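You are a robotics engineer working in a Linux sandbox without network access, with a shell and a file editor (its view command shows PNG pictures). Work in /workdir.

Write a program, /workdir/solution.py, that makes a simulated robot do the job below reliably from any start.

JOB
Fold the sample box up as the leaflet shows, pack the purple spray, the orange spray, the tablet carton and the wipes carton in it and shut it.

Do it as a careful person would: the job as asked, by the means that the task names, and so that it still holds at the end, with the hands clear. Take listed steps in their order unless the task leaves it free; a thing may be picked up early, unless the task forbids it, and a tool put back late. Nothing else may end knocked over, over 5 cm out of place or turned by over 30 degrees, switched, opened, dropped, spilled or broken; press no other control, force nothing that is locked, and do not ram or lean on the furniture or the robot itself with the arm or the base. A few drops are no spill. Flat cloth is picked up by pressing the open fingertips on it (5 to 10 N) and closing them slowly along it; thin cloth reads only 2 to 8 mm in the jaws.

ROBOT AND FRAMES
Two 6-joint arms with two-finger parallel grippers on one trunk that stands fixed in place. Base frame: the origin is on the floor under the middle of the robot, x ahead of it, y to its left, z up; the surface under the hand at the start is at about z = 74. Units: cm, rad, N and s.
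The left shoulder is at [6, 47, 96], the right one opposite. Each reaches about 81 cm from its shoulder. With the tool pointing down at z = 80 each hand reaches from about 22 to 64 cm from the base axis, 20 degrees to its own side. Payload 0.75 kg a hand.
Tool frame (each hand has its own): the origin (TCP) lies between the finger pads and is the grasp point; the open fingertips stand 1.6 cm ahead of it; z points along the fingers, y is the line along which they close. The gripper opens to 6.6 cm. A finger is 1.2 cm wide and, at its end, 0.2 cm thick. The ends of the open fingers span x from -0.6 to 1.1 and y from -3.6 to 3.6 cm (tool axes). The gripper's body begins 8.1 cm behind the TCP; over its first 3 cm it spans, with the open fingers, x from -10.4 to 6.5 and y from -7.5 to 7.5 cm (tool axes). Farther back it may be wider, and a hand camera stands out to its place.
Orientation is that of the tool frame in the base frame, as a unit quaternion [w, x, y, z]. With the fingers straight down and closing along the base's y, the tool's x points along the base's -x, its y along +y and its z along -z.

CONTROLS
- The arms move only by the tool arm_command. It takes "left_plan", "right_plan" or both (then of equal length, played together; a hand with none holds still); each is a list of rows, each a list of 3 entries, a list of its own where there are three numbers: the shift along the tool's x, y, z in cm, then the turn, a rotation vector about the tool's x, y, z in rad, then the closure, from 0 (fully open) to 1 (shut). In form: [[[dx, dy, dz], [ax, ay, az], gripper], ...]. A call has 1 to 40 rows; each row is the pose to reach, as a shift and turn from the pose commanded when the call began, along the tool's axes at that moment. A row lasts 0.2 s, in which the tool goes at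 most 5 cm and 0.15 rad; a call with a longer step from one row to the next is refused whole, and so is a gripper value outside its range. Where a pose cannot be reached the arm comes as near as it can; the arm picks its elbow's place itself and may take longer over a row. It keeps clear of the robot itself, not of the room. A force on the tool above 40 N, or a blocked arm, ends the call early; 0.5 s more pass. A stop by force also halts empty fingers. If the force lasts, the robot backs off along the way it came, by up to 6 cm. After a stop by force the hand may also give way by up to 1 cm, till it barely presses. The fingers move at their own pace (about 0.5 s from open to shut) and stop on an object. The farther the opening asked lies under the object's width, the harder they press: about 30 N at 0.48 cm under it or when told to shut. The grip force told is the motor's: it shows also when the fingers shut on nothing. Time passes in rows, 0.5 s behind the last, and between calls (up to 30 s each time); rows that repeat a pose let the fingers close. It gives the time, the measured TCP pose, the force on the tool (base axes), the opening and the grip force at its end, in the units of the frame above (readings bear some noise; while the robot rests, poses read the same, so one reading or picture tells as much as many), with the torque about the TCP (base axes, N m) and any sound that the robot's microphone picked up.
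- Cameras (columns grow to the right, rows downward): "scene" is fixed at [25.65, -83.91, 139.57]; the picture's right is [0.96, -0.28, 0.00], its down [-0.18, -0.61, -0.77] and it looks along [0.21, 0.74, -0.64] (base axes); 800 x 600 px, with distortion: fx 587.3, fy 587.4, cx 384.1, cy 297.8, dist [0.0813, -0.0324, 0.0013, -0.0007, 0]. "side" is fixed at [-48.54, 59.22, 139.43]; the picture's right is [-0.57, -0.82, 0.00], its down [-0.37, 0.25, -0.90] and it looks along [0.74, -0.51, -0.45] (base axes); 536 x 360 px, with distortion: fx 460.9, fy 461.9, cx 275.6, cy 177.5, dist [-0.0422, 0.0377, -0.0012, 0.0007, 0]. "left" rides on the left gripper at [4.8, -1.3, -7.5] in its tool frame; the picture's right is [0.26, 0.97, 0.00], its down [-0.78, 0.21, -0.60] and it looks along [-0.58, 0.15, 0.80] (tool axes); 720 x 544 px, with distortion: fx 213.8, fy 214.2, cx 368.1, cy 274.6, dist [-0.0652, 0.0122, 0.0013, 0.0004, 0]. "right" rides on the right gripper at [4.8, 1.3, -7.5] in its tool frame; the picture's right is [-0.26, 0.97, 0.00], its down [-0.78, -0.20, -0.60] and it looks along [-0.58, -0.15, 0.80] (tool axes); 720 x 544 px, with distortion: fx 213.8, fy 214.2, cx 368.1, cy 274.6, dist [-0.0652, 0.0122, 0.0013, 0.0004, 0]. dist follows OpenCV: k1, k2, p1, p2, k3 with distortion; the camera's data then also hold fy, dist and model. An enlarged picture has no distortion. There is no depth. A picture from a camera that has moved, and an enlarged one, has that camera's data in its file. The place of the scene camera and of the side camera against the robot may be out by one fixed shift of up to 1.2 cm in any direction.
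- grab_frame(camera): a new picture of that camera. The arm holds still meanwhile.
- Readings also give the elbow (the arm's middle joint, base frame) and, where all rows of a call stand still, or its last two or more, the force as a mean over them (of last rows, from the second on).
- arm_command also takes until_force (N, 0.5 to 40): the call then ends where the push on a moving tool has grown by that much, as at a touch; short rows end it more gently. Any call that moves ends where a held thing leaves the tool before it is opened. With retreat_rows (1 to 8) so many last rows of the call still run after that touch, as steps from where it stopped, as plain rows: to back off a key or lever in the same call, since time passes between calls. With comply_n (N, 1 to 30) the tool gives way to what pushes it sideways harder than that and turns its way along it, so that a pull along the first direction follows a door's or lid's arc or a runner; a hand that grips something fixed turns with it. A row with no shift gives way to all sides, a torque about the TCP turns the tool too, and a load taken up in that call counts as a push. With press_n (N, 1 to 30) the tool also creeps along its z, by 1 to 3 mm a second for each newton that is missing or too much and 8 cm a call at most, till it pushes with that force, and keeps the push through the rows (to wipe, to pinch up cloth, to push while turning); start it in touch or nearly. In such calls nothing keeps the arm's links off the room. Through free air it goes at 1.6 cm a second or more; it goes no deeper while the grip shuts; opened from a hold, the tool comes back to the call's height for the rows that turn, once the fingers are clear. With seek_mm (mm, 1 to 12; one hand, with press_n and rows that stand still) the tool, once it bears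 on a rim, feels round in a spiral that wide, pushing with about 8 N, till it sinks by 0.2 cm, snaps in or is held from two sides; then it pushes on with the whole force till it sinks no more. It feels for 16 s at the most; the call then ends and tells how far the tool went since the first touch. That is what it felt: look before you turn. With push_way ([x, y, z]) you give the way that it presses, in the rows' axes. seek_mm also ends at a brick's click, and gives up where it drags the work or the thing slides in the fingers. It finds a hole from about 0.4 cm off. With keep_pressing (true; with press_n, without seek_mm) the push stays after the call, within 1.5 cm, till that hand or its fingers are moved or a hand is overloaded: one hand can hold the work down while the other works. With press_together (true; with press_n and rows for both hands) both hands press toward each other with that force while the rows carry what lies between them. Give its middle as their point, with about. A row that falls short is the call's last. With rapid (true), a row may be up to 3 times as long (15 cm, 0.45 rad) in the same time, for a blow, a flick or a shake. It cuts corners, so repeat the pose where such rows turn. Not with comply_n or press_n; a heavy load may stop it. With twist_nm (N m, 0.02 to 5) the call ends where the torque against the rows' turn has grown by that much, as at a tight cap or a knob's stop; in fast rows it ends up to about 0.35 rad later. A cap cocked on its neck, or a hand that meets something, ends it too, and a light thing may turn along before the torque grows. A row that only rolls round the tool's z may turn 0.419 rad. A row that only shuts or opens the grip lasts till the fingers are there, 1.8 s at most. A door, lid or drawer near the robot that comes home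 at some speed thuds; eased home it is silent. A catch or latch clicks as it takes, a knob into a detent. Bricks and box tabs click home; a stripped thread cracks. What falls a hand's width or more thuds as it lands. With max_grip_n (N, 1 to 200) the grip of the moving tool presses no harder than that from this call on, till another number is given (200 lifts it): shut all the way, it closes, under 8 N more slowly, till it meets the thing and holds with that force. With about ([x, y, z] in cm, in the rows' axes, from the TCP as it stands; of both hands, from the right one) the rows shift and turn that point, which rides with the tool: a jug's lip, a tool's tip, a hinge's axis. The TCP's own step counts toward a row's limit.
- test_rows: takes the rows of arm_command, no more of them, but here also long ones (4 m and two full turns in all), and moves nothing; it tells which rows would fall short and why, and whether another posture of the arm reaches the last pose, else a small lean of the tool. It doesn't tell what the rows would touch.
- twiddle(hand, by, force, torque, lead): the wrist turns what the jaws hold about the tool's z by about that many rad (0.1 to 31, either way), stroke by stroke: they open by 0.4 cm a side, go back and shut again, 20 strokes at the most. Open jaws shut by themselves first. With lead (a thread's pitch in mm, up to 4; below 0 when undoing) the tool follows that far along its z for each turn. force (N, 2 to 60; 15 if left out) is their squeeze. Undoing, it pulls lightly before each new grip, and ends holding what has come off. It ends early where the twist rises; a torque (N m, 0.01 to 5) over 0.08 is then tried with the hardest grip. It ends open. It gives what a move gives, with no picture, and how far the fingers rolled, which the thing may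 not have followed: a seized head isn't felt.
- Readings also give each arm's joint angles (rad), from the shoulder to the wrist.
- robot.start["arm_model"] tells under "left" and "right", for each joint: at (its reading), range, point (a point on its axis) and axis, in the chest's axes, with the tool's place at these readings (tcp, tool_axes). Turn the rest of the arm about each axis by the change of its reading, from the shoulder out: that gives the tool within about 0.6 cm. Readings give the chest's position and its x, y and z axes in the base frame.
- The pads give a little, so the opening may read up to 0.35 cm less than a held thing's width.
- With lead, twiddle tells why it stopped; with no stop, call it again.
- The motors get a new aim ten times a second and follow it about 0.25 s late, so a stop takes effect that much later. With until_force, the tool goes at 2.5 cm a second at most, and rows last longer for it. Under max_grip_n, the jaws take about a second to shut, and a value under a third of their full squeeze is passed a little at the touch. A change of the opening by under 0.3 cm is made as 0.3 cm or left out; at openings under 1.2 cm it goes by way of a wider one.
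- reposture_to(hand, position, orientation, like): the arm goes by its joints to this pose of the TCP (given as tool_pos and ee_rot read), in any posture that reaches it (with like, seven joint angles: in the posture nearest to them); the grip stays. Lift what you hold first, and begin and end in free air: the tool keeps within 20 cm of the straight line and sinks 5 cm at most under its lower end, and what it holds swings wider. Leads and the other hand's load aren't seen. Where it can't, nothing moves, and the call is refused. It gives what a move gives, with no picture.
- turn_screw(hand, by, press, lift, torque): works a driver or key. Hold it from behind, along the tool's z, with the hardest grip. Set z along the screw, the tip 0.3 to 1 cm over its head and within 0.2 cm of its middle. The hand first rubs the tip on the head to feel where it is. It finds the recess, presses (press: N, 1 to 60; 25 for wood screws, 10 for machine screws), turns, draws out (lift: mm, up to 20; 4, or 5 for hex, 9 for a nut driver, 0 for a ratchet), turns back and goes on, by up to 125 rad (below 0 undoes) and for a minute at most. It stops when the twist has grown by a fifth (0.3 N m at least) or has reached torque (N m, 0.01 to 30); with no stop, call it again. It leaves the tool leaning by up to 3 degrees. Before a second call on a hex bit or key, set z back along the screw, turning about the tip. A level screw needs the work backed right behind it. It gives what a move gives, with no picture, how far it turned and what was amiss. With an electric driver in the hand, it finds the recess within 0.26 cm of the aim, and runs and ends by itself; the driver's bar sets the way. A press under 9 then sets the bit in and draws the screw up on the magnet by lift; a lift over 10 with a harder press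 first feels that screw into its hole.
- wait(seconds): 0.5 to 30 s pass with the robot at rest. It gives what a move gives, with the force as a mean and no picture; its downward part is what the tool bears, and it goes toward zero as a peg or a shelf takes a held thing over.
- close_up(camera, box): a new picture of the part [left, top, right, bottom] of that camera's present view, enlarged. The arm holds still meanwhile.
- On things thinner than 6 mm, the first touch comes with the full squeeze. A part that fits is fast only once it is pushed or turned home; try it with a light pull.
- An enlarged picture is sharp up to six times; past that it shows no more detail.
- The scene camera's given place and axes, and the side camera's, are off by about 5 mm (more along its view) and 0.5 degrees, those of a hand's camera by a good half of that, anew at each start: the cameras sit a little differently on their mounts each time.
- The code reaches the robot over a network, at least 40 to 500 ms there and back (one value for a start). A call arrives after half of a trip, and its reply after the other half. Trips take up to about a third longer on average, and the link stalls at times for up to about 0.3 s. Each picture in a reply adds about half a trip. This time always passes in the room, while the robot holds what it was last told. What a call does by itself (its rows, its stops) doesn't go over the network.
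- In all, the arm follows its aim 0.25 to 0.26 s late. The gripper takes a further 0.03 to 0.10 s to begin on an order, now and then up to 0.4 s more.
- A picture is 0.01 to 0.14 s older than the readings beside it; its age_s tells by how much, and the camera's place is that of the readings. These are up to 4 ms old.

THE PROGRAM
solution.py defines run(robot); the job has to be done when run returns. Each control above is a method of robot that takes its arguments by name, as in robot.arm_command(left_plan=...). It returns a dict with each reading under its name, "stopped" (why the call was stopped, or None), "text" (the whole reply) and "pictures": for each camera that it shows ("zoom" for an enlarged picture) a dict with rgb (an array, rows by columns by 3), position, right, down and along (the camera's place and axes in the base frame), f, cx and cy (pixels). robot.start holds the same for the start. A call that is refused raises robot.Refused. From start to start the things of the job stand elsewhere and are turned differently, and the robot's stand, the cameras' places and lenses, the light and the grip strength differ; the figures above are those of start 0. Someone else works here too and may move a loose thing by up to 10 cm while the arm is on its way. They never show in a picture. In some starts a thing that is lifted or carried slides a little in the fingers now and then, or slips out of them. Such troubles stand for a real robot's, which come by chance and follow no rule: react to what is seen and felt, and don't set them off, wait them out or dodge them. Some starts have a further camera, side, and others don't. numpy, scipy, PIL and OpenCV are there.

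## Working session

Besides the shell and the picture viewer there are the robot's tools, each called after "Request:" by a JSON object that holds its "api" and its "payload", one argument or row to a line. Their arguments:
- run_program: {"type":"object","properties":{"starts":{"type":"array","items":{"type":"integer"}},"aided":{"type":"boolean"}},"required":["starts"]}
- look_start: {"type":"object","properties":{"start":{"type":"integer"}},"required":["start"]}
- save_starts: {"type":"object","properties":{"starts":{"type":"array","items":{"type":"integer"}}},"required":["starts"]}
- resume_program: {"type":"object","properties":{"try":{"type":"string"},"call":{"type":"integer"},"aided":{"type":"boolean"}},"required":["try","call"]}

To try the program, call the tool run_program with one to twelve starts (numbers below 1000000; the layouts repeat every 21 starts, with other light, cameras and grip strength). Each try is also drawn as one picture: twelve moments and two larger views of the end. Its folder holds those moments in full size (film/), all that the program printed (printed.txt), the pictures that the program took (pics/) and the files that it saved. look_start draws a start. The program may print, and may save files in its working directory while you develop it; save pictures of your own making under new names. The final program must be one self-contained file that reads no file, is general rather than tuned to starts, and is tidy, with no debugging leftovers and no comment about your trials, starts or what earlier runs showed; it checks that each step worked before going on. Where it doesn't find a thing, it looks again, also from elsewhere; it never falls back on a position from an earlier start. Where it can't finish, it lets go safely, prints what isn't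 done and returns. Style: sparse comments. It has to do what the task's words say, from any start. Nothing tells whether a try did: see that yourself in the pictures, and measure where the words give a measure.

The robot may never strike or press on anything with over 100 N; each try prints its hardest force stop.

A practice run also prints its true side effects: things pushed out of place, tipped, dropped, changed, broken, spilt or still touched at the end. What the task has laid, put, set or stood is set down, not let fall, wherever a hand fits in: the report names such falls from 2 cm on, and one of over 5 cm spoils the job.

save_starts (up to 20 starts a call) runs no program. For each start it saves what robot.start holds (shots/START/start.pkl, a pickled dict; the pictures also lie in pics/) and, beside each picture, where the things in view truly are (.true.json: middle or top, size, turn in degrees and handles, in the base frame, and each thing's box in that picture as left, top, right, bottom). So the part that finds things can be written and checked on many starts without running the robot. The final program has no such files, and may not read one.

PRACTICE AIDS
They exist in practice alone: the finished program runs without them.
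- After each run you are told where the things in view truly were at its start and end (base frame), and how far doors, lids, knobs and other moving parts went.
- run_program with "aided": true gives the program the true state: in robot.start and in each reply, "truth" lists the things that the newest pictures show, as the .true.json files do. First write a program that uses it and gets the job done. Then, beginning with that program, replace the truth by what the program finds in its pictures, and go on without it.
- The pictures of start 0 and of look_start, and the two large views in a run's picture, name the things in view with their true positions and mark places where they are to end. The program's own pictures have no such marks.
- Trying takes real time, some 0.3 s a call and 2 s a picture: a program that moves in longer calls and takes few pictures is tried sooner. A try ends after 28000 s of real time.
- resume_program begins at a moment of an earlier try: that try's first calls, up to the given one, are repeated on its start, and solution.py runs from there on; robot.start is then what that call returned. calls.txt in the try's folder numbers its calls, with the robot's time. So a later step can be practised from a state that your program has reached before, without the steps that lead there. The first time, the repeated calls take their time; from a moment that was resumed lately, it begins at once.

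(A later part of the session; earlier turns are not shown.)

Request:
{"api": "run_program", "payload": {
  "starts": [50,51,52,53,54,55,65,68],
  "aided": true
}}

```text
start 50: the program ran to its end; ended at 1857 s after 1386 calls; force stops 0; side effects: none; picture: runs/103_start50/film.png
truly, at the start (base frame, cm): sample box middle [44.4, -7.2, 74.1], turned 161.0 degrees; purple spray middle [40.3, 26.4, 76.1], turned -87.0 degrees; sample box inside top [44.3, -7.4, 74.3], turned 161.0 degrees; orange spray middle [40.6, 20.0, 76.1], turned -87.0 degrees; tablet carton middle [56.6, 18.7, 75.1], turned -26.0 degrees; wipes carton middle [66.6, 26.8, 75.0], turned -105.0 degrees; bottle rest middle [40.4, 23.1, 74.6], turned -87.0 degrees; sample box right side middle [32.9, -3.4, 74.1], turned to 0.0 degrees (shut 90.0, open 0.0); sample box right back ear middle [29.6, -13.4, 74.1], turned to 0.0 degrees (shut 90.0, open 0.0); sample box back wall middle [41.0, -17.3, 74.1], turned to -0.0 degrees (shut 90.0, open 0.0); sample box right lid wing middle [27.2, -23.6, 74.1], turned to 0.0 degrees (shut 90.0, open 0.0); sample box right front ear middle [36.4, 6.8, 74.1], turned to -0.0 degrees (shut 90.0, open 0.0); sample box lid middle [37.8, -26.8, 74.1], turned to 0.0 degrees (shut 90.0, open 0.0); sample box front wall middle [47.7, 2.8, 74.1], turned to -0.0 degrees (shut 90.0, open 0.0); sample box wall top middle [48.6, 5.4, 74.1], turned to -0.0 degrees (shut 90.0, open 0.0); sample box left side middle [55.8, -11.1, 74.1], turned to 0.0 degrees (shut 90.0, open 0.0)
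truly, at the end (base frame, cm): sample box middle [38.0, 2.6, 74.1], turned 176.0 degrees; purple spray middle [37.9, -3.3, 75.9], turned 86.0 degrees; orange spray middle [37.6, 0.7, 75.8], turned -93.0 degrees; tablet carton middle [34.4, 5.4, 75.4], turned 87.0 degrees; bottle rest middle [40.3, 23.7, 74.6], turned -88.0 degrees; sample box right front ear middle [31.8, 10.9, 76.6], turned to 89.6 degrees (shut 90.0, open 0.0); sample box wall top middle [38.5, 10.4, 79.0], turned to 83.5 degrees (shut 90.0, open 0.0); sample box front wall middle [38.5, 10.8, 76.6], turned to 89.4 degrees (shut 90.0, open 0.0); sample box inner wall middle [38.5, 10.1, 76.7], turned to 95.6 degrees (shut 90.0, open 0.0); sample box lid flap middle [38.4, 9.6, 76.6], turned to 85.8 degrees (shut 90.0, open 0.0); sample box left front ear middle [45.2, 10.0, 76.6], turned to 89.6 degrees (shut 90.0, open 0.0); sample box right back ear middle [30.5, -4.7, 76.6], turned to 89.5 degrees (shut 90.0, open 0.0); sample box back wall middle [37.4, -5.6, 76.6], turned to 87.5 degrees (shut 90.0, open 0.0); sample box right side middle [28.3, 3.3, 76.6], turned to 89.4 degrees (shut 90.0, open 0.0); sample box right lid wing middle [28.8, 2.8, 76.9], turned to 90.1 degrees (shut 90.0, open 0.0); sample box lid middle [37.9, 1.9, 78.8], turned to 93.8 degrees (shut 90.0, open 0.0)
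truly, parts that move: sample box right side turns from 90 (shut) to 0 (open) degrees: 0 at the start, 0 to 161.1 on the way, 89.4 at the end; sample box right back ear turns from 90 (shut) to 0 (open) degrees: 0 at the start, -78.8 to 169.6 on the way, 89.5 at the end; sample box back wall turns from 90 (shut) to 0 (open) degrees: -0 at the start, -0.3 to 90.5 on the way, 87.5 at the end; sample box right lid wing turns from 90 (shut) to 0 (open) degrees: 0 at the start, 0 to 165.6 on the way, 90.1 at the end; sample box right front ear turns from 90 (shut) to 0 (open) degrees: -0 at the start, -78.8 to 162.7 on the way, 89.6 at the end; sample box lid turns from 90 (shut) to 0 (open) degrees: 0 at the start, -1.3 to 93.9 on the way, 93.8 at the end; sample box front wall turns from 90 (shut) to 0 (open) degrees: -0 at the start, -1 to 90.6 on the way, 89.4 at the end; sample box wall top turns from 90 (shut) to 0 (open) degrees: -0 at the start, -0 to 97.2 on the way, 83.5 at the end
the box is folded, packed and shut

start 51: the program ran to its end; ended at 1613 s after 1564 calls; force stops 1, the hardest at 40 N; side effects: none; picture: runs/103_start51/film.png
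truly, at the start (base frame, cm): sample box middle [38.3, -9.0, 74.1], turned 176.0 degrees; purple spray middle [27.6, 26.2, 76.1], turned -92.0 degrees; sample box inside top [38.3, -9.1, 74.3], turned 176.0 degrees; orange spray middle [27.4, 19.8, 76.1], turned -92.0 degrees; tablet carton middle [50.4, 14.0, 75.1], turned 4.0 degrees; wipes carton middle [51.7, 25.1, 75.0], turned 37.0 degrees; sample box front wall middle [39.0, 1.6, 74.1], turned to -0.0 degrees (shut 90.0, open 0.0); sample box right side middle [26.3, -8.1, 74.1], turned to 0.0 degrees (shut 90.0, open 0.0); sample box wall top middle [39.2, 4.3, 74.1], turned to -0.0 degrees (shut 90.0, open 0.0); sample box right front ear middle [27.0, 2.6, 74.1], turned to -0.0 degrees (shut 90.0, open 0.0); sample box inner wall middle [39.4, 7.0, 74.1], turned to 0.0 degrees (shut 90.0, open 0.0); sample box back wall middle [37.6, -19.5, 74.1], turned to -0.0 degrees (shut 90.0, open 0.0); bottle rest middle [27.4, 22.9, 74.6], turned -92.0 degrees; sample box left side middle [50.3, -9.8, 74.1], turned to 0.0 degrees (shut 90.0, open 0.0); sample box right back ear middle [25.6, -18.6, 74.1], turned to 0.0 degrees (shut 90.0, open 0.0); sample box left front ear middle [51.0, 1.0, 74.1], turned to -0.0 degrees (shut 90.0, open 0.0)
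truly, at the end (base frame, cm): sample box middle [34.5, 2.6, 74.1], turned -179.0 degrees; purple spray middle [35.0, -2.8, 75.9], turned 89.0 degrees; orange spray middle [34.1, 0.3, 75.9], turned -89.0 degrees; tablet carton middle [30.8, 4.9, 75.4], turned 94.0 degrees; bottle rest middle [27.5, 23.6, 74.6], turned -92.0 degrees; sample box wall top middle [34.3, 10.5, 79.0], turned to 81.2 degrees (shut 90.0, open 0.0); sample box front wall middle [34.3, 10.8, 76.6], turned to 89.6 degrees (shut 90.0, open 0.0); sample box inner wall middle [34.3, 10.2, 76.7], turned to 99.2 degrees (shut 90.0, open 0.0); sample box lid flap middle [34.3, 9.8, 76.7], turned to 87.6 degrees (shut 90.0, open 0.0); sample box left front ear middle [41.0, 10.6, 76.6], turned to 89.6 degrees (shut 90.0, open 0.0); sample box right back ear middle [27.7, -5.4, 76.6], turned to 89.6 degrees (shut 90.0, open 0.0); folded teal t-shirt middle [42.6, -62.0, 76.9], turned -89.0 degrees; folded teal t-shirt middle [42.2, -61.8, 74.9], turned -91.0 degrees; sample box back wall middle [34.7, -5.5, 76.6], turned to 89.9 degrees (shut 90.0, open 0.0); sample box right lid wing middle [25.2, 2.2, 77.0], turned to 88.5 degrees (shut 90.0, open 0.0); sample box right side middle [24.8, 2.4, 76.6], turned to 89.3 degrees (shut 90.0, open 0.0)
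truly, parts that move: sample box front wall turns from 90 (shut) to 0 (open) degrees: -0 at the start, -3.2 to 90.6 on the way, 89.6 at the end; sample box right side turns from 90 (shut) to 0 (open) degrees: 0 at the start, 0 to 149.2 on the way, 89.3 at the end; sample box wall top turns from 90 (shut) to 0 (open) degrees: -0 at the start, -0.2 to 97.2 on the way, 81.2 at the end; sample box right front ear turns from 90 (shut) to 0 (open) degrees: -0 at the start, -29.5 to 163.9 on the way, 90.8 at the end; sample box inner wall turns from 90 (shut) to 0 (open) degrees: 0 at the start, 0 to 108.5 on the way, 99.2 at the end; sample box back wall turns from 90 (shut) to 0 (open) degrees: -0 at the start, -0.1 to 90.5 on the way, 89.9 at the end; sample box left side turns from 90 (shut) to 0 (open) degrees: 0 at the start, 0 to 160.3 on the way, 89.3 at the end; sample box right back ear turns from 90 (shut) to 0 (open) degrees: 0 at the start, -29.8 to 172 on the way, 89.6 at the end
the box is folded, packed and shut

start 52: the program ran to its end; ended at 2199 s after 1628 calls; force stops 3, the hardest at 40 N; side effects: none; picture: runs/103_start52/film.png
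truly, at the start (base frame, cm): sample box middle [43.9, -9.7, 74.1], turned -155.0 degrees; purple spray middle [37.1, 20.3, 76.1], turned -131.0 degrees; sample box inside top [43.9, -9.8, 74.3], turned -155.0 degrees; orange spray middle [32.9, 15.5, 76.1], turned -131.0 degrees; tablet carton middle [48.7, 20.0, 75.1], turned -77.0 degrees; wipes carton middle [62.6, 18.3, 75.0], turned -163.0 degrees; bottle rest middle [34.9, 18.0, 74.6], turned -131.0 degrees; sample box inner wall middle [37.0, 4.8, 74.1], turned to 0.0 degrees (shut 90.0, open 0.0); sample box wall top middle [38.1, 2.4, 74.1], turned to -0.0 degrees (shut 90.0, open 0.0); sample box left front ear middle [50.1, 5.2, 74.1], turned to -0.0 degrees (shut 90.0, open 0.0); sample box front wall middle [39.3, -0.1, 74.1], turned to -0.0 degrees (shut 90.0, open 0.0); sample box right front ear middle [28.4, -5.1, 74.1], turned to -0.0 degrees (shut 90.0, open 0.0); sample box right side middle [33.0, -14.8, 74.1], turned to 0.0 degrees (shut 90.0, open 0.0); sample box left side middle [54.8, -4.5, 74.1], turned to 0.0 degrees (shut 90.0, open 0.0); sample box right back ear middle [37.5, -24.3, 74.1], turned to 0.0 degrees (shut 90.0, open 0.0); sample box back wall middle [48.4, -19.2, 74.1], turned to -0.0 degrees (shut 90.0, open 0.0)
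truly, at the end (base frame, cm): sample box middle [31.3, -3.9, 74.1], turned -179.0 degrees; bottle rest middle [35.2, 17.8, 74.6], turned -132.0 degrees; sample box right back ear middle [24.5, -11.8, 76.6], turned to 89.6 degrees (shut 90.0, open 0.0); sample box back wall middle [31.4, -12.0, 76.6], turned to 90.0 degrees (shut 90.0, open 0.0); sample box wall top middle [31.2, 4.0, 79.0], turned to 79.9 degrees (shut 90.0, open 0.0); sample box lid middle [31.3, -4.4, 78.8], turned to 91.0 degrees (shut 90.0, open 0.0); sample box right lid wing middle [22.1, -4.2, 77.0], turned to 90.6 degrees (shut 90.0, open 0.0); sample box right front ear middle [24.4, 3.9, 76.6], turned to 89.6 degrees (shut 90.0, open 0.0); sample box front wall middle [31.2, 4.3, 76.6], turned to 89.5 degrees (shut 90.0, open 0.0); sample box right side middle [21.6, -4.0, 76.6], turned to 89.2 degrees (shut 90.0, open 0.0); sample box inner wall middle [31.2, 3.6, 76.7], turned to 99.1 degrees (shut 90.0, open 0.0); sample box lid flap middle [31.2, 3.3, 76.7], turned to 89.2 degrees (shut 90.0, open 0.0); sample box left lid wing middle [40.5, -3.9, 77.0], turned to 89.2 degrees (shut 90.0, open 0.0); sample box left side middle [41.0, -3.7, 76.6], turned to 89.2 degrees (shut 90.0, open 0.0); folded teal t-shirt middle [47.6, -67.0, 76.9], turned -89.0 degrees; folded teal t-shirt middle [47.2, -66.8, 74.9], turned -91.0 degrees
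truly, parts that move: sample box inner wall turns from 90 (shut) to 0 (open) degrees: 0 at the start, 0 to 107.3 on the way, 99.1 at the end; sample box wall top turns from 90 (shut) to 0 (open) degrees: -0 at the start, -0 to 98 on the way, 79.9 at the end; sample box left front ear turns from 90 (shut) to 0 (open) degrees: -0 at the start, -78.9 to 172 on the way, 90.3 at the end; sample box front wall turns from 90 (shut) to 0 (open) degrees: -0 at the start, -3.1 to 90.6 on the way, 89.5 at the end; sample box right front ear turns from 90 (shut) to 0 (open) degrees: -0 at the start, -78.6 to 166.8 on the way, 89.6 at the end; sample box right side turns from 90 (shut) to 0 (open) degrees: 0 at the start, 0 to 161.1 on the way, 89.2 at the end; sample box left side turns from 90 (shut) to 0 (open) degrees: 0 at the start, 0 to 161.7 on the way, 89.2 at the end; sample box right back ear turns from 90 (shut) to 0 (open) degrees: 0 at the start, -78.6 to 169.2 on the way, 89.6 at the end
the box is folded, packed and shut

start 53: the program ran to its end; ended at 2061 s after 1883 calls; force stops 6, the hardest at 40 N; side effects: none; picture: runs/103_start53/film.png
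truly, at the start (base frame, cm): sample box middle [46.0, -11.4, 74.1], turned -154.0 degrees; purple spray middle [35.3, 20.0, 76.1], turned -87.0 degrees; sample box inside top [46.1, -11.5, 74.3], turned -154.0 degrees; orange spray middle [35.6, 13.6, 76.1], turned -87.0 degrees; tablet carton middle [48.8, 21.5, 75.1], turned 118.0 degrees; wipes carton middle [57.4, 19.8, 75.0], turned 63.0 degrees; sample box right side middle [35.1, -16.6, 74.1], turned to 0.0 degrees (shut 90.0, open 0.0); sample box right front ear middle [30.5, -6.9, 74.1], turned to -0.0 degrees (shut 90.0, open 0.0); sample box front wall middle [41.4, -1.8, 74.1], turned to -0.0 degrees (shut 90.0, open 0.0); bottle rest middle [35.4, 16.8, 74.6], turned -87.0 degrees; sample box wall top middle [40.2, 0.6, 74.1], turned to -0.0 degrees (shut 90.0, open 0.0); sample box right back ear middle [39.6, -26.1, 74.1], turned to 0.0 degrees (shut 90.0, open 0.0); sample box inner wall middle [39.1, 3.1, 74.1], turned to 0.0 degrees (shut 90.0, open 0.0); sample box back wall middle [50.5, -20.9, 74.1], turned to -0.0 degrees (shut 90.0, open 0.0); sample box left side middle [56.9, -6.2, 74.1], turned to 0.0 degrees (shut 90.0, open 0.0); sample box left front ear middle [52.2, 3.5, 74.1], turned to -0.0 degrees (shut 90.0, open 0.0)
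truly, at the end (base frame, cm): sample box middle [30.0, -0.9, 74.1], turned 179.0 degrees; bottle rest middle [35.7, 18.2, 74.6], turned -87.0 degrees; sample box back wall middle [29.8, -9.1, 76.6], turned to 89.9 degrees (shut 90.0, open 0.0); sample box right back ear middle [22.9, -8.6, 76.6], turned to 89.6 degrees (shut 90.0, open 0.0); sample box wall top middle [30.2, 6.9, 79.0], turned to 79.4 degrees (shut 90.0, open 0.0); sample box right front ear middle [23.5, 7.1, 76.6], turned to 89.6 degrees (shut 90.0, open 0.0); sample box front wall middle [30.2, 7.3, 76.6], turned to 89.5 degrees (shut 90.0, open 0.0); sample box inner wall middle [30.2, 6.5, 76.7], turned to 99.6 degrees (shut 90.0, open 0.0); sample box lid flap middle [30.2, 6.2, 76.7], turned to 89.1 degrees (shut 90.0, open 0.0); sample box lid middle [30.0, -1.4, 78.8], turned to 91.2 degrees (shut 90.0, open 0.0); sample box right lid wing middle [20.8, -0.9, 77.0], turned to 89.3 degrees (shut 90.0, open 0.0); sample box right side middle [20.4, -0.7, 76.6], turned to 89.2 degrees (shut 90.0, open 0.0); sample box left lid wing middle [39.2, -1.4, 77.0], turned to 90.5 degrees (shut 90.0, open 0.0); sample box left side middle [39.7, -1.2, 76.6], turned to 89.2 degrees (shut 90.0, open 0.0); folded teal t-shirt middle [47.6, -67.0, 76.9], turned -89.0 degrees; folded teal t-shirt middle [47.2, -66.8, 74.9], turned -91.0 degrees
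truly, parts that move: sample box right side turns from 90 (shut) to 0 (open) degrees: 0 at the start, 0 to 152.9 on the way, 89.2 at the end; sample box right front ear turns from 90 (shut) to 0 (open) degrees: -0 at the start, -69.7 to 169.4 on the way, 89.6 at the end; sample box front wall turns from 90 (shut) to 0 (open) degrees: -0 at the start, -3.2 to 90.6 on the way, 89.5 at the end; sample box wall top turns from 90 (shut) to 0 (open) degrees: -0 at the start, -0 to 97.5 on the way, 79.4 at the end; sample box right back ear turns from 90 (shut) to 0 (open) degrees: 0 at the start, -42 to 169.5 on the way, 89.6 at the end; sample box inner wall turns from 90 (shut) to 0 (open) degrees: 0 at the start, 0 to 111.6 on the way, 99.6 at the end; sample box back wall turns from 90 (shut) to 0 (open) degrees: -0 at the start, -2.3 to 90.5 on the way, 89.9 at the end; sample box left side turns from 90 (shut) to 0 (open) degrees: 0 at the start, 0 to 161.3 on the way, 89.2 at the end
the box is folded, packed and shut

start 54: the program ran to its end; ended at 2167 s after 1558 calls; force stops 1, the hardest at 40 N; side effects: none; picture: runs/103_start54/film.png
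truly, at the start (base frame, cm): sample box middle [43.3, -13.0, 74.1], turned -166.0 degrees; purple spray middle [35.7, 20.6, 76.1], turned -85.0 degrees; sample box inside top [43.3, -13.2, 74.3], turned -166.0 degrees; orange spray middle [36.3, 14.2, 76.1], turned -85.0 degrees; tablet carton middle [55.4, 9.2, 75.1], turned 5.0 degrees; wipes carton middle [59.6, 18.4, 75.0], turned -99.0 degrees; bottle rest middle [35.9, 17.4, 74.6], turned -85.0 degrees; sample box right side middle [31.6, -15.9, 74.1], turned to 0.0 degrees (shut 90.0, open 0.0); sample box right front ear middle [29.1, -5.5, 74.1], turned to -0.0 degrees (shut 90.0, open 0.0); sample box front wall middle [40.8, -2.8, 74.1], turned to -0.0 degrees (shut 90.0, open 0.0); sample box wall top middle [40.2, -0.1, 74.1], turned to -0.0 degrees (shut 90.0, open 0.0); sample box inner wall middle [39.5, 2.5, 74.1], turned to 0.0 degrees (shut 90.0, open 0.0); sample box right back ear middle [34.1, -26.1, 74.1], turned to 0.0 degrees (shut 90.0, open 0.0); sample box back wall middle [45.8, -23.3, 74.1], turned to -0.0 degrees (shut 90.0, open 0.0); sample box left side middle [55.0, -10.2, 74.1], turned to 0.0 degrees (shut 90.0, open 0.0); sample box left front ear middle [52.5, 0.2, 74.1], turned to -0.0 degrees (shut 90.0, open 0.0)
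truly, at the end (base frame, cm): sample box middle [31.7, -0.9, 74.1], turned 169.0 degrees; bottle rest middle [36.1, 17.7, 74.6], turned -86.0 degrees; sample box back wall middle [30.2, -8.9, 76.6], turned to 89.4 degrees (shut 90.0, open 0.0); sample box wall top middle [33.2, 6.8, 79.0], turned to 82.3 degrees (shut 90.0, open 0.0); sample box front wall middle [33.3, 7.2, 76.6], turned to 89.5 degrees (shut 90.0, open 0.0); sample box inner wall middle [33.1, 6.5, 76.7], turned to 96.8 degrees (shut 90.0, open 0.0); sample box lid middle [31.6, -1.4, 78.8], turned to 92.1 degrees (shut 90.0, open 0.0); sample box left front ear middle [39.8, 5.5, 76.6], turned to 89.6 degrees (shut 90.0, open 0.0); sample box right side middle [22.2, 1.0, 76.6], turned to 89.4 degrees (shut 90.0, open 0.0); sample box right lid wing middle [22.6, 0.6, 76.9], turned to 89.1 degrees (shut 90.0, open 0.0); sample box left lid wing middle [40.7, -2.9, 76.9], turned to 89.4 degrees (shut 90.0, open 0.0); sample box left side middle [41.2, -2.7, 76.6], turned to 89.3 degrees (shut 90.0, open 0.0); folded teal t-shirt middle [47.6, -67.0, 76.9], turned -89.0 degrees; folded teal t-shirt middle [47.2, -66.8, 74.9], turned -91.0 degrees
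truly, parts that move: sample box right side turns from 90 (shut) to 0 (open) degrees: 0 at the start, 0 to 149.7 on the way, 89.4 at the end; sample box right front ear turns from 90 (shut) to 0 (open) degrees: -0 at the start, -33.1 to 163.4 on the way, 89.6 at the end; sample box front wall turns from 90 (shut) to 0 (open) degrees: -0 at the start, -0 to 90.6 on the way, 89.5 at the end; sample box wall top turns from 90 (shut) to 0 (open) degrees: -0 at the start, -0 to 98 on the way, 82.3 at the end; sample box inner wall turns from 90 (shut) to 0 (open) degrees: 0 at the start, 0 to 110.3 on the way, 96.8 at the end; sample box right back ear turns from 90 (shut) to 0 (open) degrees: 0 at the start, -33.6 to 172 on the way, 91.4 at the end; sample box back wall turns from 90 (shut) to 0 (open) degrees: -0 at the start, -0.2 to 90.5 on the way, 89.4 at the end; sample box left side turns from 90 (shut) to 0 (open) degrees: 0 at the start, 0 to 161.5 on the way, 89.3 at the end
the box is folded, packed and shut

start 55: the program ran to its end; ended at 1631 s after 1477 calls; force stops 1, the hardest at 42 N; side effects: none; picture: runs/103_start55/film.png
truly, at the start (base frame, cm): sample box middle [43.4, -9.1, 74.1], turned 153.0 degrees; purple spray middle [37.7, 17.4, 76.1], turned 176.0 degrees; sample box inside top [43.4, -9.3, 74.3], turned 153.0 degrees; orange spray middle [31.3, 17.9, 76.1], turned 176.0 degrees; tablet carton middle [47.1, 15.8, 75.1], turned -169.0 degrees; wipes carton middle [61.3, 20.8, 75.0], turned -109.0 degrees; sample box right side middle [32.6, -3.7, 74.1], turned to 0.0 degrees (shut 90.0, open 0.0); sample box right back ear middle [28.0, -13.1, 74.1], turned to 0.0 degrees (shut 90.0, open 0.0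); sample box right front ear middle [37.5, 5.9, 74.1], turned to -0.0 degrees (shut 90.0, open 0.0); sample box back wall middle [38.7, -18.6, 74.1], turned to -0.0 degrees (shut 90.0, open 0.0); sample box right lid wing middle [24.2, -22.9, 74.1], turned to 0.0 degrees (shut 90.0, open 0.0); sample box front wall middle [48.2, 0.4, 74.1], turned to -0.0 degrees (shut 90.0, open 0.0); sample box lid middle [34.2, -27.6, 74.1], turned to 0.0 degrees (shut 90.0, open 0.0); sample box wall top middle [49.4, 2.8, 74.1], turned to -0.0 degrees (shut 90.0, open 0.0); bottle rest middle [34.5, 17.8, 74.6], turned 176.0 degrees; sample box inner wall middle [50.6, 5.2, 74.1], turned to 0.0 degrees (shut 90.0, open 0.0)
truly, at the end (base frame, cm): sample box middle [32.9, 0.1, 74.1], turned 170.0 degrees; purple spray middle [32.2, -6.1, 75.8], turned 81.0 degrees; orange spray middle [32.2, -1.5, 75.9], turned -98.0 degrees; tablet carton middle [29.8, 3.5, 75.4], turned -100.0 degrees; bottle rest middle [34.2, 17.8, 74.6], turned 177.0 degrees; sample box right front ear middle [27.6, 9.1, 76.6], turned to 89.6 degrees (shut 90.0, open 0.0); sample box wall top middle [34.3, 7.9, 79.0], turned to 84.3 degrees (shut 90.0, open 0.0); sample box back wall middle [31.4, -8.0, 76.6], turned to 87.4 degrees (shut 90.0, open 0.0); sample box front wall middle [34.4, 8.2, 76.6], turned to 89.4 degrees (shut 90.0, open 0.0); sample box right back ear middle [24.6, -6.3, 76.6], turned to 89.5 degrees (shut 90.0, open 0.0); sample box inner wall middle [34.2, 7.5, 76.7], turned to 94.8 degrees (shut 90.0, open 0.0); sample box left back ear middle [38.3, -8.8, 76.6], turned to 89.5 degrees (shut 90.0, open 0.0); sample box lid flap middle [34.1, 7.0, 76.7], turned to 86.0 degrees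 (shut 90.0, open 0.0); sample box left front ear middle [40.9, 6.6, 76.6], turned to 89.6 degrees (shut 90.0, open 0.0); sample box right side middle [23.4, 1.9, 76.6], turned to 89.4 degrees (shut 90.0, open 0.0); sample box right lid wing middle [23.7, 1.4, 76.9], turned to 88.5 degrees (shut 90.0, open 0.0)
truly, parts that move: sample box right side turns from 90 (shut) to 0 (open) degrees: 0 at the start, 0 to 161 on the way, 89.4 at the end; sample box right back ear turns from 90 (shut) to 0 (open) degrees: 0 at the start, -78.2 to 172 on the way, 89.5 at the end; sample box right front ear turns from 90 (shut) to 0 (open) degrees: -0 at the start, -78.2 to 172 on the way, 89.6 at the end; sample box back wall turns from 90 (shut) to 0 (open) degrees: -0 at the start, -0.3 to 90.5 on the way, 87.4 at the end; sample box right lid wing turns from 90 (shut) to 0 (open) degrees: 0 at the start, 0 to 166.6 on the way, 88.5 at the end; sample box front wall turns from 90 (shut) to 0 (open) degrees: -0 at the start, -4.3 to 90.6 on the way, 89.4 at the end; sample box lid turns from 90 (shut) to 0 (open) degrees: 0 at the start, -1.1 to 93.7 on the way, 93.7 at the end; sample box wall top turns from 90 (shut) to 0 (open) degrees: -0 at the start, -0.3 to 97.3 on the way, 84.3 at the end
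the box is folded, packed and shut

start 65: the program ran to its end; ended at 2168 s after 1475 calls; force stops 1, the hardest at 40 N; side effects: none; picture: runs/103_start65/film.png
truly, at the start (base frame, cm): sample box middle [44.7, -5.1, 74.1], turned -178.0 degrees; purple spray middle [37.3, 22.3, 76.1], turned -3.0 degrees; sample box inside top [44.7, -5.3, 74.3], turned -178.0 degrees; orange spray middle [43.7, 22.0, 76.1], turned -3.0 degrees; tablet carton middle [63.2, 12.3, 75.1], turned 94.0 degrees; wipes carton middle [63.0, 21.2, 75.0], turned 13.0 degrees; bottle rest middle [40.4, 22.1, 74.6], turned -3.0 degrees; sample box inner wall middle [44.3, 10.9, 74.1], turned to 0.0 degrees (shut 90.0, open 0.0); sample box wall top middle [44.4, 8.2, 74.1], turned to -0.0 degrees (shut 90.0, open 0.0); sample box right front ear middle [32.4, 5.3, 74.1], turned to -0.0 degrees (shut 90.0, open 0.0); sample box front wall middle [44.5, 5.4, 74.1], turned to -0.0 degrees (shut 90.0, open 0.0); sample box right side middle [32.7, -5.5, 74.1], turned to 0.0 degrees (shut 90.0, open 0.0); sample box right back ear middle [33.0, -16.0, 74.1], turned to 0.0 degrees (shut 90.0, open 0.0); sample box left front ear middle [56.5, 5.9, 74.1], turned to -0.0 degrees (shut 90.0, open 0.0); sample box back wall middle [45.0, -15.7, 74.1], turned to -0.0 degrees (shut 90.0, open 0.0); sample box right lid wing middle [34.3, -26.4, 74.1], turned to 0.0 degrees (shut 90.0, open 0.0)
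truly, at the end (base frame, cm): sample box middle [35.3, 2.5, 74.1], turned -168.0 degrees; bottle rest middle [40.2, 22.0, 74.6], turned -3.0 degrees; sample box wall top middle [33.6, 10.2, 79.0], turned to 86.9 degrees (shut 90.0, open 0.0); sample box front wall middle [33.6, 10.5, 76.6], turned to 89.4 degrees (shut 90.0, open 0.0); sample box inner wall middle [33.7, 9.9, 76.6], turned to 92.7 degrees (shut 90.0, open 0.0); sample box back wall middle [37.1, -5.4, 76.6], turned to 89.7 degrees (shut 90.0, open 0.0); sample box lid middle [35.4, 2.0, 78.8], turned to 91.7 degrees (shut 90.0, open 0.0); sample box right lid wing middle [26.4, 0.3, 76.9], turned to 91.0 degrees (shut 90.0, open 0.0); sample box right side middle [25.9, 0.5, 76.6], turned to 89.3 degrees (shut 90.0, open 0.0); sample box left lid wing middle [44.4, 4.3, 76.9], turned to 87.8 degrees (shut 90.0, open 0.0); sample box left side middle [44.8, 4.6, 76.6], turned to 89.3 degrees (shut 90.0, open 0.0); folded teal t-shirt middle [52.7, -62.0, 76.9], turned -89.0 degrees; folded teal t-shirt middle [52.2, -61.8, 74.9], turned -91.0 degrees; sample box left back ear middle [43.8, -3.6, 76.6], turned to 89.6 degrees (shut 90.0, open 0.0)
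truly, parts that move: sample box inner wall turns from 90 (shut) to 0 (open) degrees: 0 at the start, 0 to 109.4 on the way, 92.7 at the end; sample box wall top turns from 90 (shut) to 0 (open) degrees: -0 at the start, -0 to 97.4 on the way, 86.9 at the end; sample box right front ear turns from 90 (shut) to 0 (open) degrees: -0 at the start, -77.3 to 167.4 on the way, 89.6 at the end; sample box front wall turns from 90 (shut) to 0 (open) degrees: -0 at the start, -0.2 to 90.6 on the way, 89.4 at the end; sample box right side turns from 90 (shut) to 0 (open) degrees: 0 at the start, 0 to 161 on the way, 89.3 at the end; sample box right back ear turns from 90 (shut) to 0 (open) degrees: 0 at the start, -77.3 to 170.7 on the way, 89.6 at the end; sample box left front ear turns from 90 (shut) to 0 (open) degrees: -0 at the start, -70.8 to 172 on the way, 89.6 at the end; sample box back wall turns from 90 (shut) to 0 (open) degrees: -0 at the start, -0.2 to 90.5 on the way, 89.7 at the end
the box is folded, packed and shut

start 68: the program ran to its end; ended at 1782 s after 1682 calls; force stops 2, the hardest at 40 N; side effects: none; picture: runs/103_start68/film.png
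truly, at the start (base frame, cm): sample box middle [46.2, -2.8, 74.1], turned -158.0 degrees; purple spray middle [41.0, 25.5, 76.1], turned -8.0 degrees; sample box inside top [46.3, -3.0, 74.3], turned -158.0 degrees; orange spray middle [47.3, 24.6, 76.1], turned -8.0 degrees; tablet carton middle [70.6, 25.1, 75.1], turned -24.0 degrees; wipes carton middle [60.8, 16.8, 75.0], turned -103.0 degrees; sample box right side middle [35.0, -7.4, 74.1], turned to 0.0 degrees (shut 90.0, open 0.0); sample box right front ear middle [31.0, 2.5, 74.1], turned to -0.0 degrees (shut 90.0, open 0.0); sample box right back ear middle [39.1, -17.1, 74.1], turned to 0.0 degrees (shut 90.0, open 0.0); sample box front wall middle [42.2, 6.9, 74.1], turned to -0.0 degrees (shut 90.0, open 0.0); sample box wall top middle [41.2, 9.5, 74.1], turned to -0.0 degrees (shut 90.0, open 0.0); sample box back wall middle [50.2, -12.6, 74.1], turned to -0.0 degrees (shut 90.0, open 0.0); sample box inner wall middle [40.1, 12.0, 74.1], turned to 0.0 degrees (shut 90.0, open 0.0); sample box left side middle [57.4, 1.7, 74.1], turned to 0.0 degrees (shut 90.0, open 0.0); sample box right lid wing middle [43.9, -26.4, 74.1], turned to 0.0 degrees (shut 90.0, open 0.0); sample box left front ear middle [53.3, 11.7, 74.1], turned to -0.0 degrees (shut 90.0, open 0.0)
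truly, at the end (base frame, cm): sample box middle [34.4, 3.8, 74.1], turned -158.0 degrees; orange spray middle [37.3, 2.3, 75.9], turned 112.0 degrees; wipes carton middle [38.1, 7.7, 75.3], turned 112.0 degrees; bottle rest middle [43.4, 25.0, 74.6], turned -9.0 degrees; sample box wall top middle [31.4, 11.1, 79.0], turned to 82.6 degrees (shut 90.0, open 0.0); sample box front wall middle [31.3, 11.4, 76.6], turned to 89.4 degrees (shut 90.0, open 0.0); sample box inner wall middle [31.5, 10.7, 76.7], turned to 96.4 degrees (shut 90.0, open 0.0); sample box lid flap middle [31.7, 10.3, 76.6], turned to 86.9 degrees (shut 90.0, open 0.0); sample box right front ear middle [25.2, 8.5, 76.6], turned to 89.6 degrees (shut 90.0, open 0.0); sample box right back ear middle [30.9, -6.1, 76.6], turned to 89.5 degrees (shut 90.0, open 0.0); sample box lid middle [34.6, 3.2, 78.8], turned to 93.0 degrees (shut 90.0, open 0.0); sample box left side middle [43.3, 7.4, 76.6], turned to 89.3 degrees (shut 90.0, open 0.0); sample box left lid wing middle [42.9, 6.9, 76.9], turned to 92.2 degrees (shut 90.0, open 0.0); sample box back wall middle [37.5, -3.8, 76.6], turned to 88.4 degrees (shut 90.0, open 0.0); sample box right lid wing middle [25.9, 0.0, 76.9], turned to 87.8 degrees (shut 90.0, open 0.0); sample box right side middle [25.4, 0.2, 76.6], turned to 89.7 degrees (shut 90.0, open 0.0)
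truly, parts that move: sample box right side turns from 90 (shut) to 0 (open) degrees: 0 at the start, 0 to 160.7 on the way, 89.7 at the end; sample box right front ear turns from 90 (shut) to 0 (open) degrees: -0 at the start, -78.2 to 171.6 on the way, 89.6 at the end; sample box right back ear turns from 90 (shut) to 0 (open) degrees: 0 at the start, -78.2 to 172 on the way, 89.5 at the end; sample box front wall turns from 90 (shut) to 0 (open) degrees: -0 at the start, -1.2 to 90.8 on the way, 89.4 at the end; sample box wall top turns from 90 (shut) to 0 (open) degrees: -0 at the start, -0 to 97.5 on the way, 82.6 at the end; sample box back wall turns from 90 (shut) to 0 (open) degrees: -0 at the start, -0.3 to 90.5 on the way, 88.4 at the end; sample box inner wall turns from 90 (shut) to 0 (open) degrees: 0 at the start, 0 to 109.8 on the way, 96.4 at the end; sample box left side turns from 90 (shut) to 0 (open) degrees: 0 at the start, 0 to 149.9 on the way, 89.3 at the end
the box is folded, packed and shut
```

```bash
cd /workdir; for n in 50 51 52 53 54 55 65 68; do echo "== $n"; grep -E '!!|BAD|LOST|pressed|eased|ajar|check .* True|CRASH' runs/103_start$n/log.txt | awk '!/check/ || !seen[$4]++' | cut -c1-175; done; echo; grep -vc "folded, packed" tmp/fuzz2.txt; wc -l tmp/fuzz2.txt; grep -v "folded, packed" tmp/fuzz2.txt | cut -c1-220
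```

```text
== 50
 630  862   eased | (41.1,-7.6,-1) side+=91 side-=76 wing+=0 wing-=-0
 649  888   eased | (41.2,-7.6,-1) side+=90 side-=90 wing+=0 wing-=-0
1079 1473   eased | (41.8,0.5,-3) side+=89 side-=90 wing+=94 wing-=94
1099 1502   eased | (41.8,0.5,-3) side+=89 side-=90 wing+=94 wing-=94
1198 1627   check purple spray True [ 0.06 -6.11  0.3 ] -180 | err -1.0,0.2,1 true 37.8,-3.0,75.9,176 tilt 90
1242 1678   check orange spray True [-0.04 -1.86  0.3 ] -0 | err -0.7,0.2,1 true 37.5,1.1,75.9,-5 tilt 90
1282 1723   check tablet carton True [-3.59  2.55  0.3 ] 90 | err -0.8,0.4,0 true 34.3,5.6,75.4,87 tilt 0
1322 1769   check wipes carton True [3.8  2.62 0.3 ] 0 | err -0.9,-0.1,0 true 41.9,5.6,75.3,177 tilt 0
1357 1808   ajar 100103 | (37.9,2.9,-4) back=90 lid=60 flap=61 side+=89 side-=89 wing+=94 wing-=90
1373 1830   pressed -0.06 | (37.9,2.7,-4) back=88 lid=94 flap=86 wing+=94 wing-=90
1386 1856 !! the box is folded, packed and shut
== 51
 363  393 !! stopped in row 16 (right hand): the force on the tool passed its limit at 40 N, of 22
 722  778   eased | (34.5,-8.2,12) side+=88 side-=87 wing+=0 wing-=0
1180 1258   eased | (38.9,2.7,-1) side+=89 side-=89 wing+=87 wing-=90
1197 1271   eased | (38.7,2.8,-1) side+=89 side-=89 wing+=87 wing-=90
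1298 1375   check purple spray True [ 0.04 -5.31  0.3 ] 179 | err 0.1,-0.4,0 true 35.3,-2.9,75.8,178 tilt 90
1342 1410   check orange spray True [-0.24 -1.28  0.3 ] 0 | err 0.5,-0.2,1 true 34.5,0.9,75.8,-1 tilt 90
1355 1419 !! the tablet carton is not between the fingers
1415 1471 !! the tablet carton is not between the fingers
1460 1504   check tablet carton True [-3.58  2.3   0.3 ] 92 | err 0.4,-0.4,-1 true 30.8,4.9,75.4,94 tilt 0
1500 1540   check wipes carton True [3.99 2.24 0.3 ] 91 | err 0.4,-0.3,-0 true 38.4,5.0,75.3,92 tilt 0
1535 1572   ajar 96274 | (34.5,2.5,1) back=90 lid=60 flap=60 side+=89 side-=89 wing+=87 wing-=88
1551 1590   pressed -0.02 | (34.5,2.6,1) back=90 lid=91 flap=88 wing+=87 wing-=88
1564 1613 !! the box is folded, packed and shut
== 52
 332  454 !! stopped in row 1 (right hand): the force on the tool passed its limit at 40 N, of 8
 425  589 !! stopped in row 14 (right hand): the force on the tool passed its limit at 40 N, of 21
 550  738 !! stopped in row 20 (right hand): the force on the tool passed its limit at 40 N, of 25
 793 1078   eased | (39.3,-12.6,11) side+=92 side-=75 wing+=1 wing-=0
 812 1102   eased | (39.1,-12.7,11) side+=91 side-=90 wing+=1 wing-=0
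1288 1762   eased | (43.4,-7.1,34) side+=89 side-=89 wing+=89 wing-=92
1308 1792   eased | (43.3,-7.2,33) side+=89 side-=89 wing+=89 wing-=92
1410 1931   check purple spray True [ 0.38 -6.39  0.3 ] 0 | err 0.4,0.3,2 true 31.4,-10.5,75.8,-1 tilt 90
1450 1976   check orange spray True [ 0.23 -2.72  0.3 ] -180 | err -0.2,-0.0,-0 true 31.7,-6.6,75.8,181 tilt 90
1501 2039   check tablet carton True [-3.68  1.91  0.3 ] 89 | err 0.1,0.1,-1 true 27.5,-2.5,75.4,91 tilt 0
1516 2055 !! the wipes carton is not between the fingers
1564 2109   check wipes carton True [3.77 1.74 0.3 ] 88 | err 0.1,-0.0,-2 true 35.0,-2.1,75.3,90 tilt 0
1599 2149   ajar 110462 | (31.3,-4.1,0) back=90 lid=61 flap=64 side+=89 side-=89 wing+=89 wing-=91
1615 2172   pressed 0.14 | (31.3,-3.9,1) back=90 lid=91 flap=90 wing+=89 wing-=91
1628 2198 !! the box is folded, packed and shut
== 53
 346  359 !! stopped in row 22 (right hand): the force on the tool passed its limit at 40 N, of 23
 517  551 !! stopped in row 6 (right hand): the force on the tool passed its limit at 40 N, of 15
 546  589 !! stopped in row 3 (right hand): the force on the tool passed its limit at 40 N, of 3
 666  730 !! stopped in row 5 (right hand): the force on the tool passed its limit at 40 N, of 20
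 712  784 !! stopped in row 7 (right hand): the force on the tool passed its limit at 40 N, of 20
 761  843 !! stopped in row 10 (right hand): the force on the tool passed its limit at 40 N, of 20
1051 1179   eased | (38.0,-10.3,1) side+=92 side-=70 wing+=0 wing-=1
1070 1200   eased | (37.7,-10.1,2) side+=92 side-=86 wing+=0 wing-=1
1565 1736   eased | (36.3,-15.4,25) side+=89 side-=89 wing+=91 wing-=89
1582 1752   eased | (35.8,-15.6,25) side+=89 side-=89 wing+=91 wing-=89
1698 1886   check purple spray True [-0.4  -5.64  0.3 ] 179 | err 0.0,-0.2,-2 true 29.5,-6.0,75.9,180 tilt 90
1736 1917   check orange spray True [-1.59 -2.22  0.3 ] -1 | err 0.4,-0.2,-0 true 28.0,-2.6,75.8,-1 tilt 90
1776 1951   check tablet carton True [-3.7   2.07  0.3 ] 90 | err 0.2,-0.2,-1 true 26.1,1.5,75.4,90 tilt 0
1818 1986   check wipes carton True [3.78 2.5  0.3 ] -0 | err 0.2,-0.4,-0 true 33.7,2.1,75.3,-1 tilt 0
1854 2019   ajar 101720 | (30.0,-1.0,-2) back=90 lid=60 flap=63 side+=89 side-=89 wing+=90 wing-=89
1870 2037   pressed 0.04 | (30.0,-0.9,-1) back=90 lid=91 flap=89 wing+=90 wing-=89
1883 2061 !! the box is folded, packed and shut
== 54
 721 1027   eased | (34.2,-10.9,11) side+=89 side-=87 wing+=0 wing-=0
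 985 1396 !! stopped in row 6 (right hand): the force on the tool passed its limit at 40 N, of 10
1160 1638   eased | (44.3,-0.2,-10) side+=89 side-=89 wing+=89 wing-=89
1181 1669   eased | (43.8,0.0,-10) side+=89 side-=89 wing+=89 wing-=89
1304 1832   check purple spray True [ 1.61 -5.62  0.3 ] -1 | err 0.5,-0.2,1 true 31.8,-6.4,75.8,-13 tilt 90
1344 1882   check orange spray True [ 1.68 -1.89  0.3 ] -179 | err 0.0,-0.2,2 true 33.0,-2.9,75.8,168 tilt 90
1386 1938   check tablet carton True [-3.62  2.36  0.3 ] 91 | err 0.2,-0.2,0 true 28.5,2.4,75.4,-101 tilt 0
1401 1955 !! the wipes carton is not between the fingers
1492 2070   check wipes carton True [3.95 2.4  0.3 ] 90 | err 0.2,-0.2,0 true 36.0,0.8,75.3,78 tilt 0
1528 2113   ajar 86034 | (31.8,-0.9,-12) back=90 lid=61 flap=60 side+=89 side-=89 wing+=89 wing-=89
1544 2138   pressed 0.03 | (31.7,-0.9,-11) back=90 lid=92 flap=89 wing+=89 wing-=89
1558 2164 !! the box is folded, packed and shut
== 55
 152  177 !! stopped in row 2 (right hand): the force on the tool passed its limit at 42 N, of 6
 628  697   eased | (40.2,-11.1,1) side+=90 side-=70 wing+=0 wing-=0
 648  720   eased | (40.0,-11.0,1) side+=90 side-=89 wing+=0 wing-=0
1132 1272   eased | (47.3,-5.2,-35) side+=89 side-=89 wing+=92 wing-=89
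1153 1298   eased | (47.0,-4.9,-35) side+=89 side-=89 wing+=92 wing-=88
1265 1420   check purple spray True [ 0.11 -5.57  0.3 ] -180 | err 0.1,-0.0,0 true 32.3,-4.9,75.8,168 tilt 90
1307 1457   check orange spray True [-0.08 -1.32  0.3 ] -0 | err 0.7,-0.0,0 true 32.3,-0.7,75.9,-12 tilt 90
1324 1472 !! the tablet carton is not between the fingers
1371 1517   check tablet carton True [-3.57  2.56  0.3 ] 91 | err 0.4,0.2,-0 true 29.9,3.6,75.4,-101 tilt 0
1411 1552   check wipes carton True [3.42 2.61 0.3 ] -0 | err 0.4,-0.3,-1 true 37.0,2.4,75.3,169 tilt 0
1448 1589   ajar 98415 | (33.0,0.3,-11) back=90 lid=58 flap=58 side+=89 side-=89 wing+=90 wing-=88
1464 1607   pressed 0.02 | (32.9,0.1,-10) back=87 lid=94 flap=86 wing+=90 wing-=88
1477 1630 !! the box is folded, packed and shut
== 65
 171  256 !! the right arm cannot reach [ 45. -14.  77.]
 324  473 !! stopped in row 22 (right hand): the force on the tool passed its limit at 40 N, of 23
 708 1049   eased | (37.3,-6.0,11) side+=92 side-=73 wing+=0 wing-=-0
 727 1079   eased | (37.0,-6.0,11) side+=91 side-=88 wing+=0 wing-=-0
1147 1697   eased | (35.1,-3.4,35) side+=89 side-=89 wing+=88 wing-=94
1167 1726   eased | (35.0,-3.5,35) side+=89 side-=89 wing+=88 wing-=94
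1266 1868   check purple spray True [ 1.62 -6.36  0.3 ] -1 | err -0.4,-0.1,-1 true 37.9,-3.2,75.9,13 tilt 90
1318 1936   check orange spray True [ 1.71 -2.6   0.3 ] 180 | err -0.8,-0.1,-1 true 37.7,0.5,75.9,193 tilt 90
1358 1994   check tablet carton True [4.09 2.03 0.3 ] -1 | err -0.6,-0.1,-1 true 38.7,5.4,75.4,-168 tilt 0
1403 2055   check wipes carton True [-3.68  2.17  0.3 ] 0 | err -0.7,-0.0,1 true 31.3,3.8,75.3,-168 tilt 0
1445 2112   ajar 93209 | (35.3,2.5,12) back=90 lid=60 flap=62 side+=89 side-=89 wing+=88 wing-=91
1461 2138   pressed 0.07 | (35.3,2.5,12) back=90 lid=92 flap=88 wing+=88 wing-=91
1475 2165 !! the box is folded, packed and shut
== 68
 182  214 !! stopped in row 20 (left hand): the force on the tool passed its limit at 40 N, of 21
 554  586 !! stopped in row 16 (right hand): the force on the tool passed its limit at 40 N, of 19
 817  864   eased | (42.3,-10.7,0) side+=88 side-=72 wing+=0 wing-=0
 836  886   eased | (42.0,-10.6,1) side+=88 side-=90 wing+=0 wing-=0
1289 1371   eased | (36.7,-7.8,35) side+=89 side-=90 wing+=92 wing-=86
1309 1393   eased | (36.5,-8.0,35) side+=89 side-=90 wing+=92 wing-=86
1411 1504   check purple spray True [-0.06 -5.38  0.3 ] 0 | err 0.1,0.2,0 true 36.2,-1.3,75.9,24 tilt 90
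1455 1543   check orange spray True [ 1.87 -1.45  0.3 ] -180 | err -0.3,-0.1,0 true 36.9,3.3,75.9,204 tilt 90
1538 1629   check tablet carton True [-2.95  3.3   0.3 ] -1 | err -0.0,0.1,-0 true 30.1,5.5,75.4,23 tilt 0
1617 1708   check wipes carton True [4.92 1.93 0.3 ] 89 | err -0.1,0.0,-1 true 38.0,7.6,75.3,112 tilt 0
1653 1740   ajar 89743 | (34.3,3.7,22) back=90 lid=60 flap=60 side+=89 side-=90 wing+=92 wing-=88
1669 1757   pressed 0.01 | (34.3,3.9,22) back=89 lid=93 flap=87 wing+=92 wing-=88
1682 1781 !! the box is folded, packed and shut

4
66 tmp/fuzz2.txt
207: edge 21 sam(38,-5,185) pur(25,22,180) ora(31,22,180) tab(53,17,-157) wip(48,29,-129) the purple spray is not packed; not done: packing it, shutting it  drags 7 puts 0 !! 17
218: edge 30 sam(47,-6,189) pur(40,24,158) ora(46,21,158) tab(65,22,-70) wip(69,13,21) the wipes carton is not packed; not done: packing it, shutting it  drags 8 puts 3 !! 17
230: edge 18 sam(35,-4,211) pur(23,25,176) ora(30,25,176) tab(59,10,144) wip(51,23,-61) the purple spray is not packed; not done: packing it, shutting it  drags 4 puts 0 !! 17
233: edge 19 sam(36,-17,176) pur(30,16,-2) ora(24,17,-2) tab(59,25,104) wip(46,14,113) the orange spray is not packed; not done: packing it, shutting it  drags 7 puts 1 !! 17
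```

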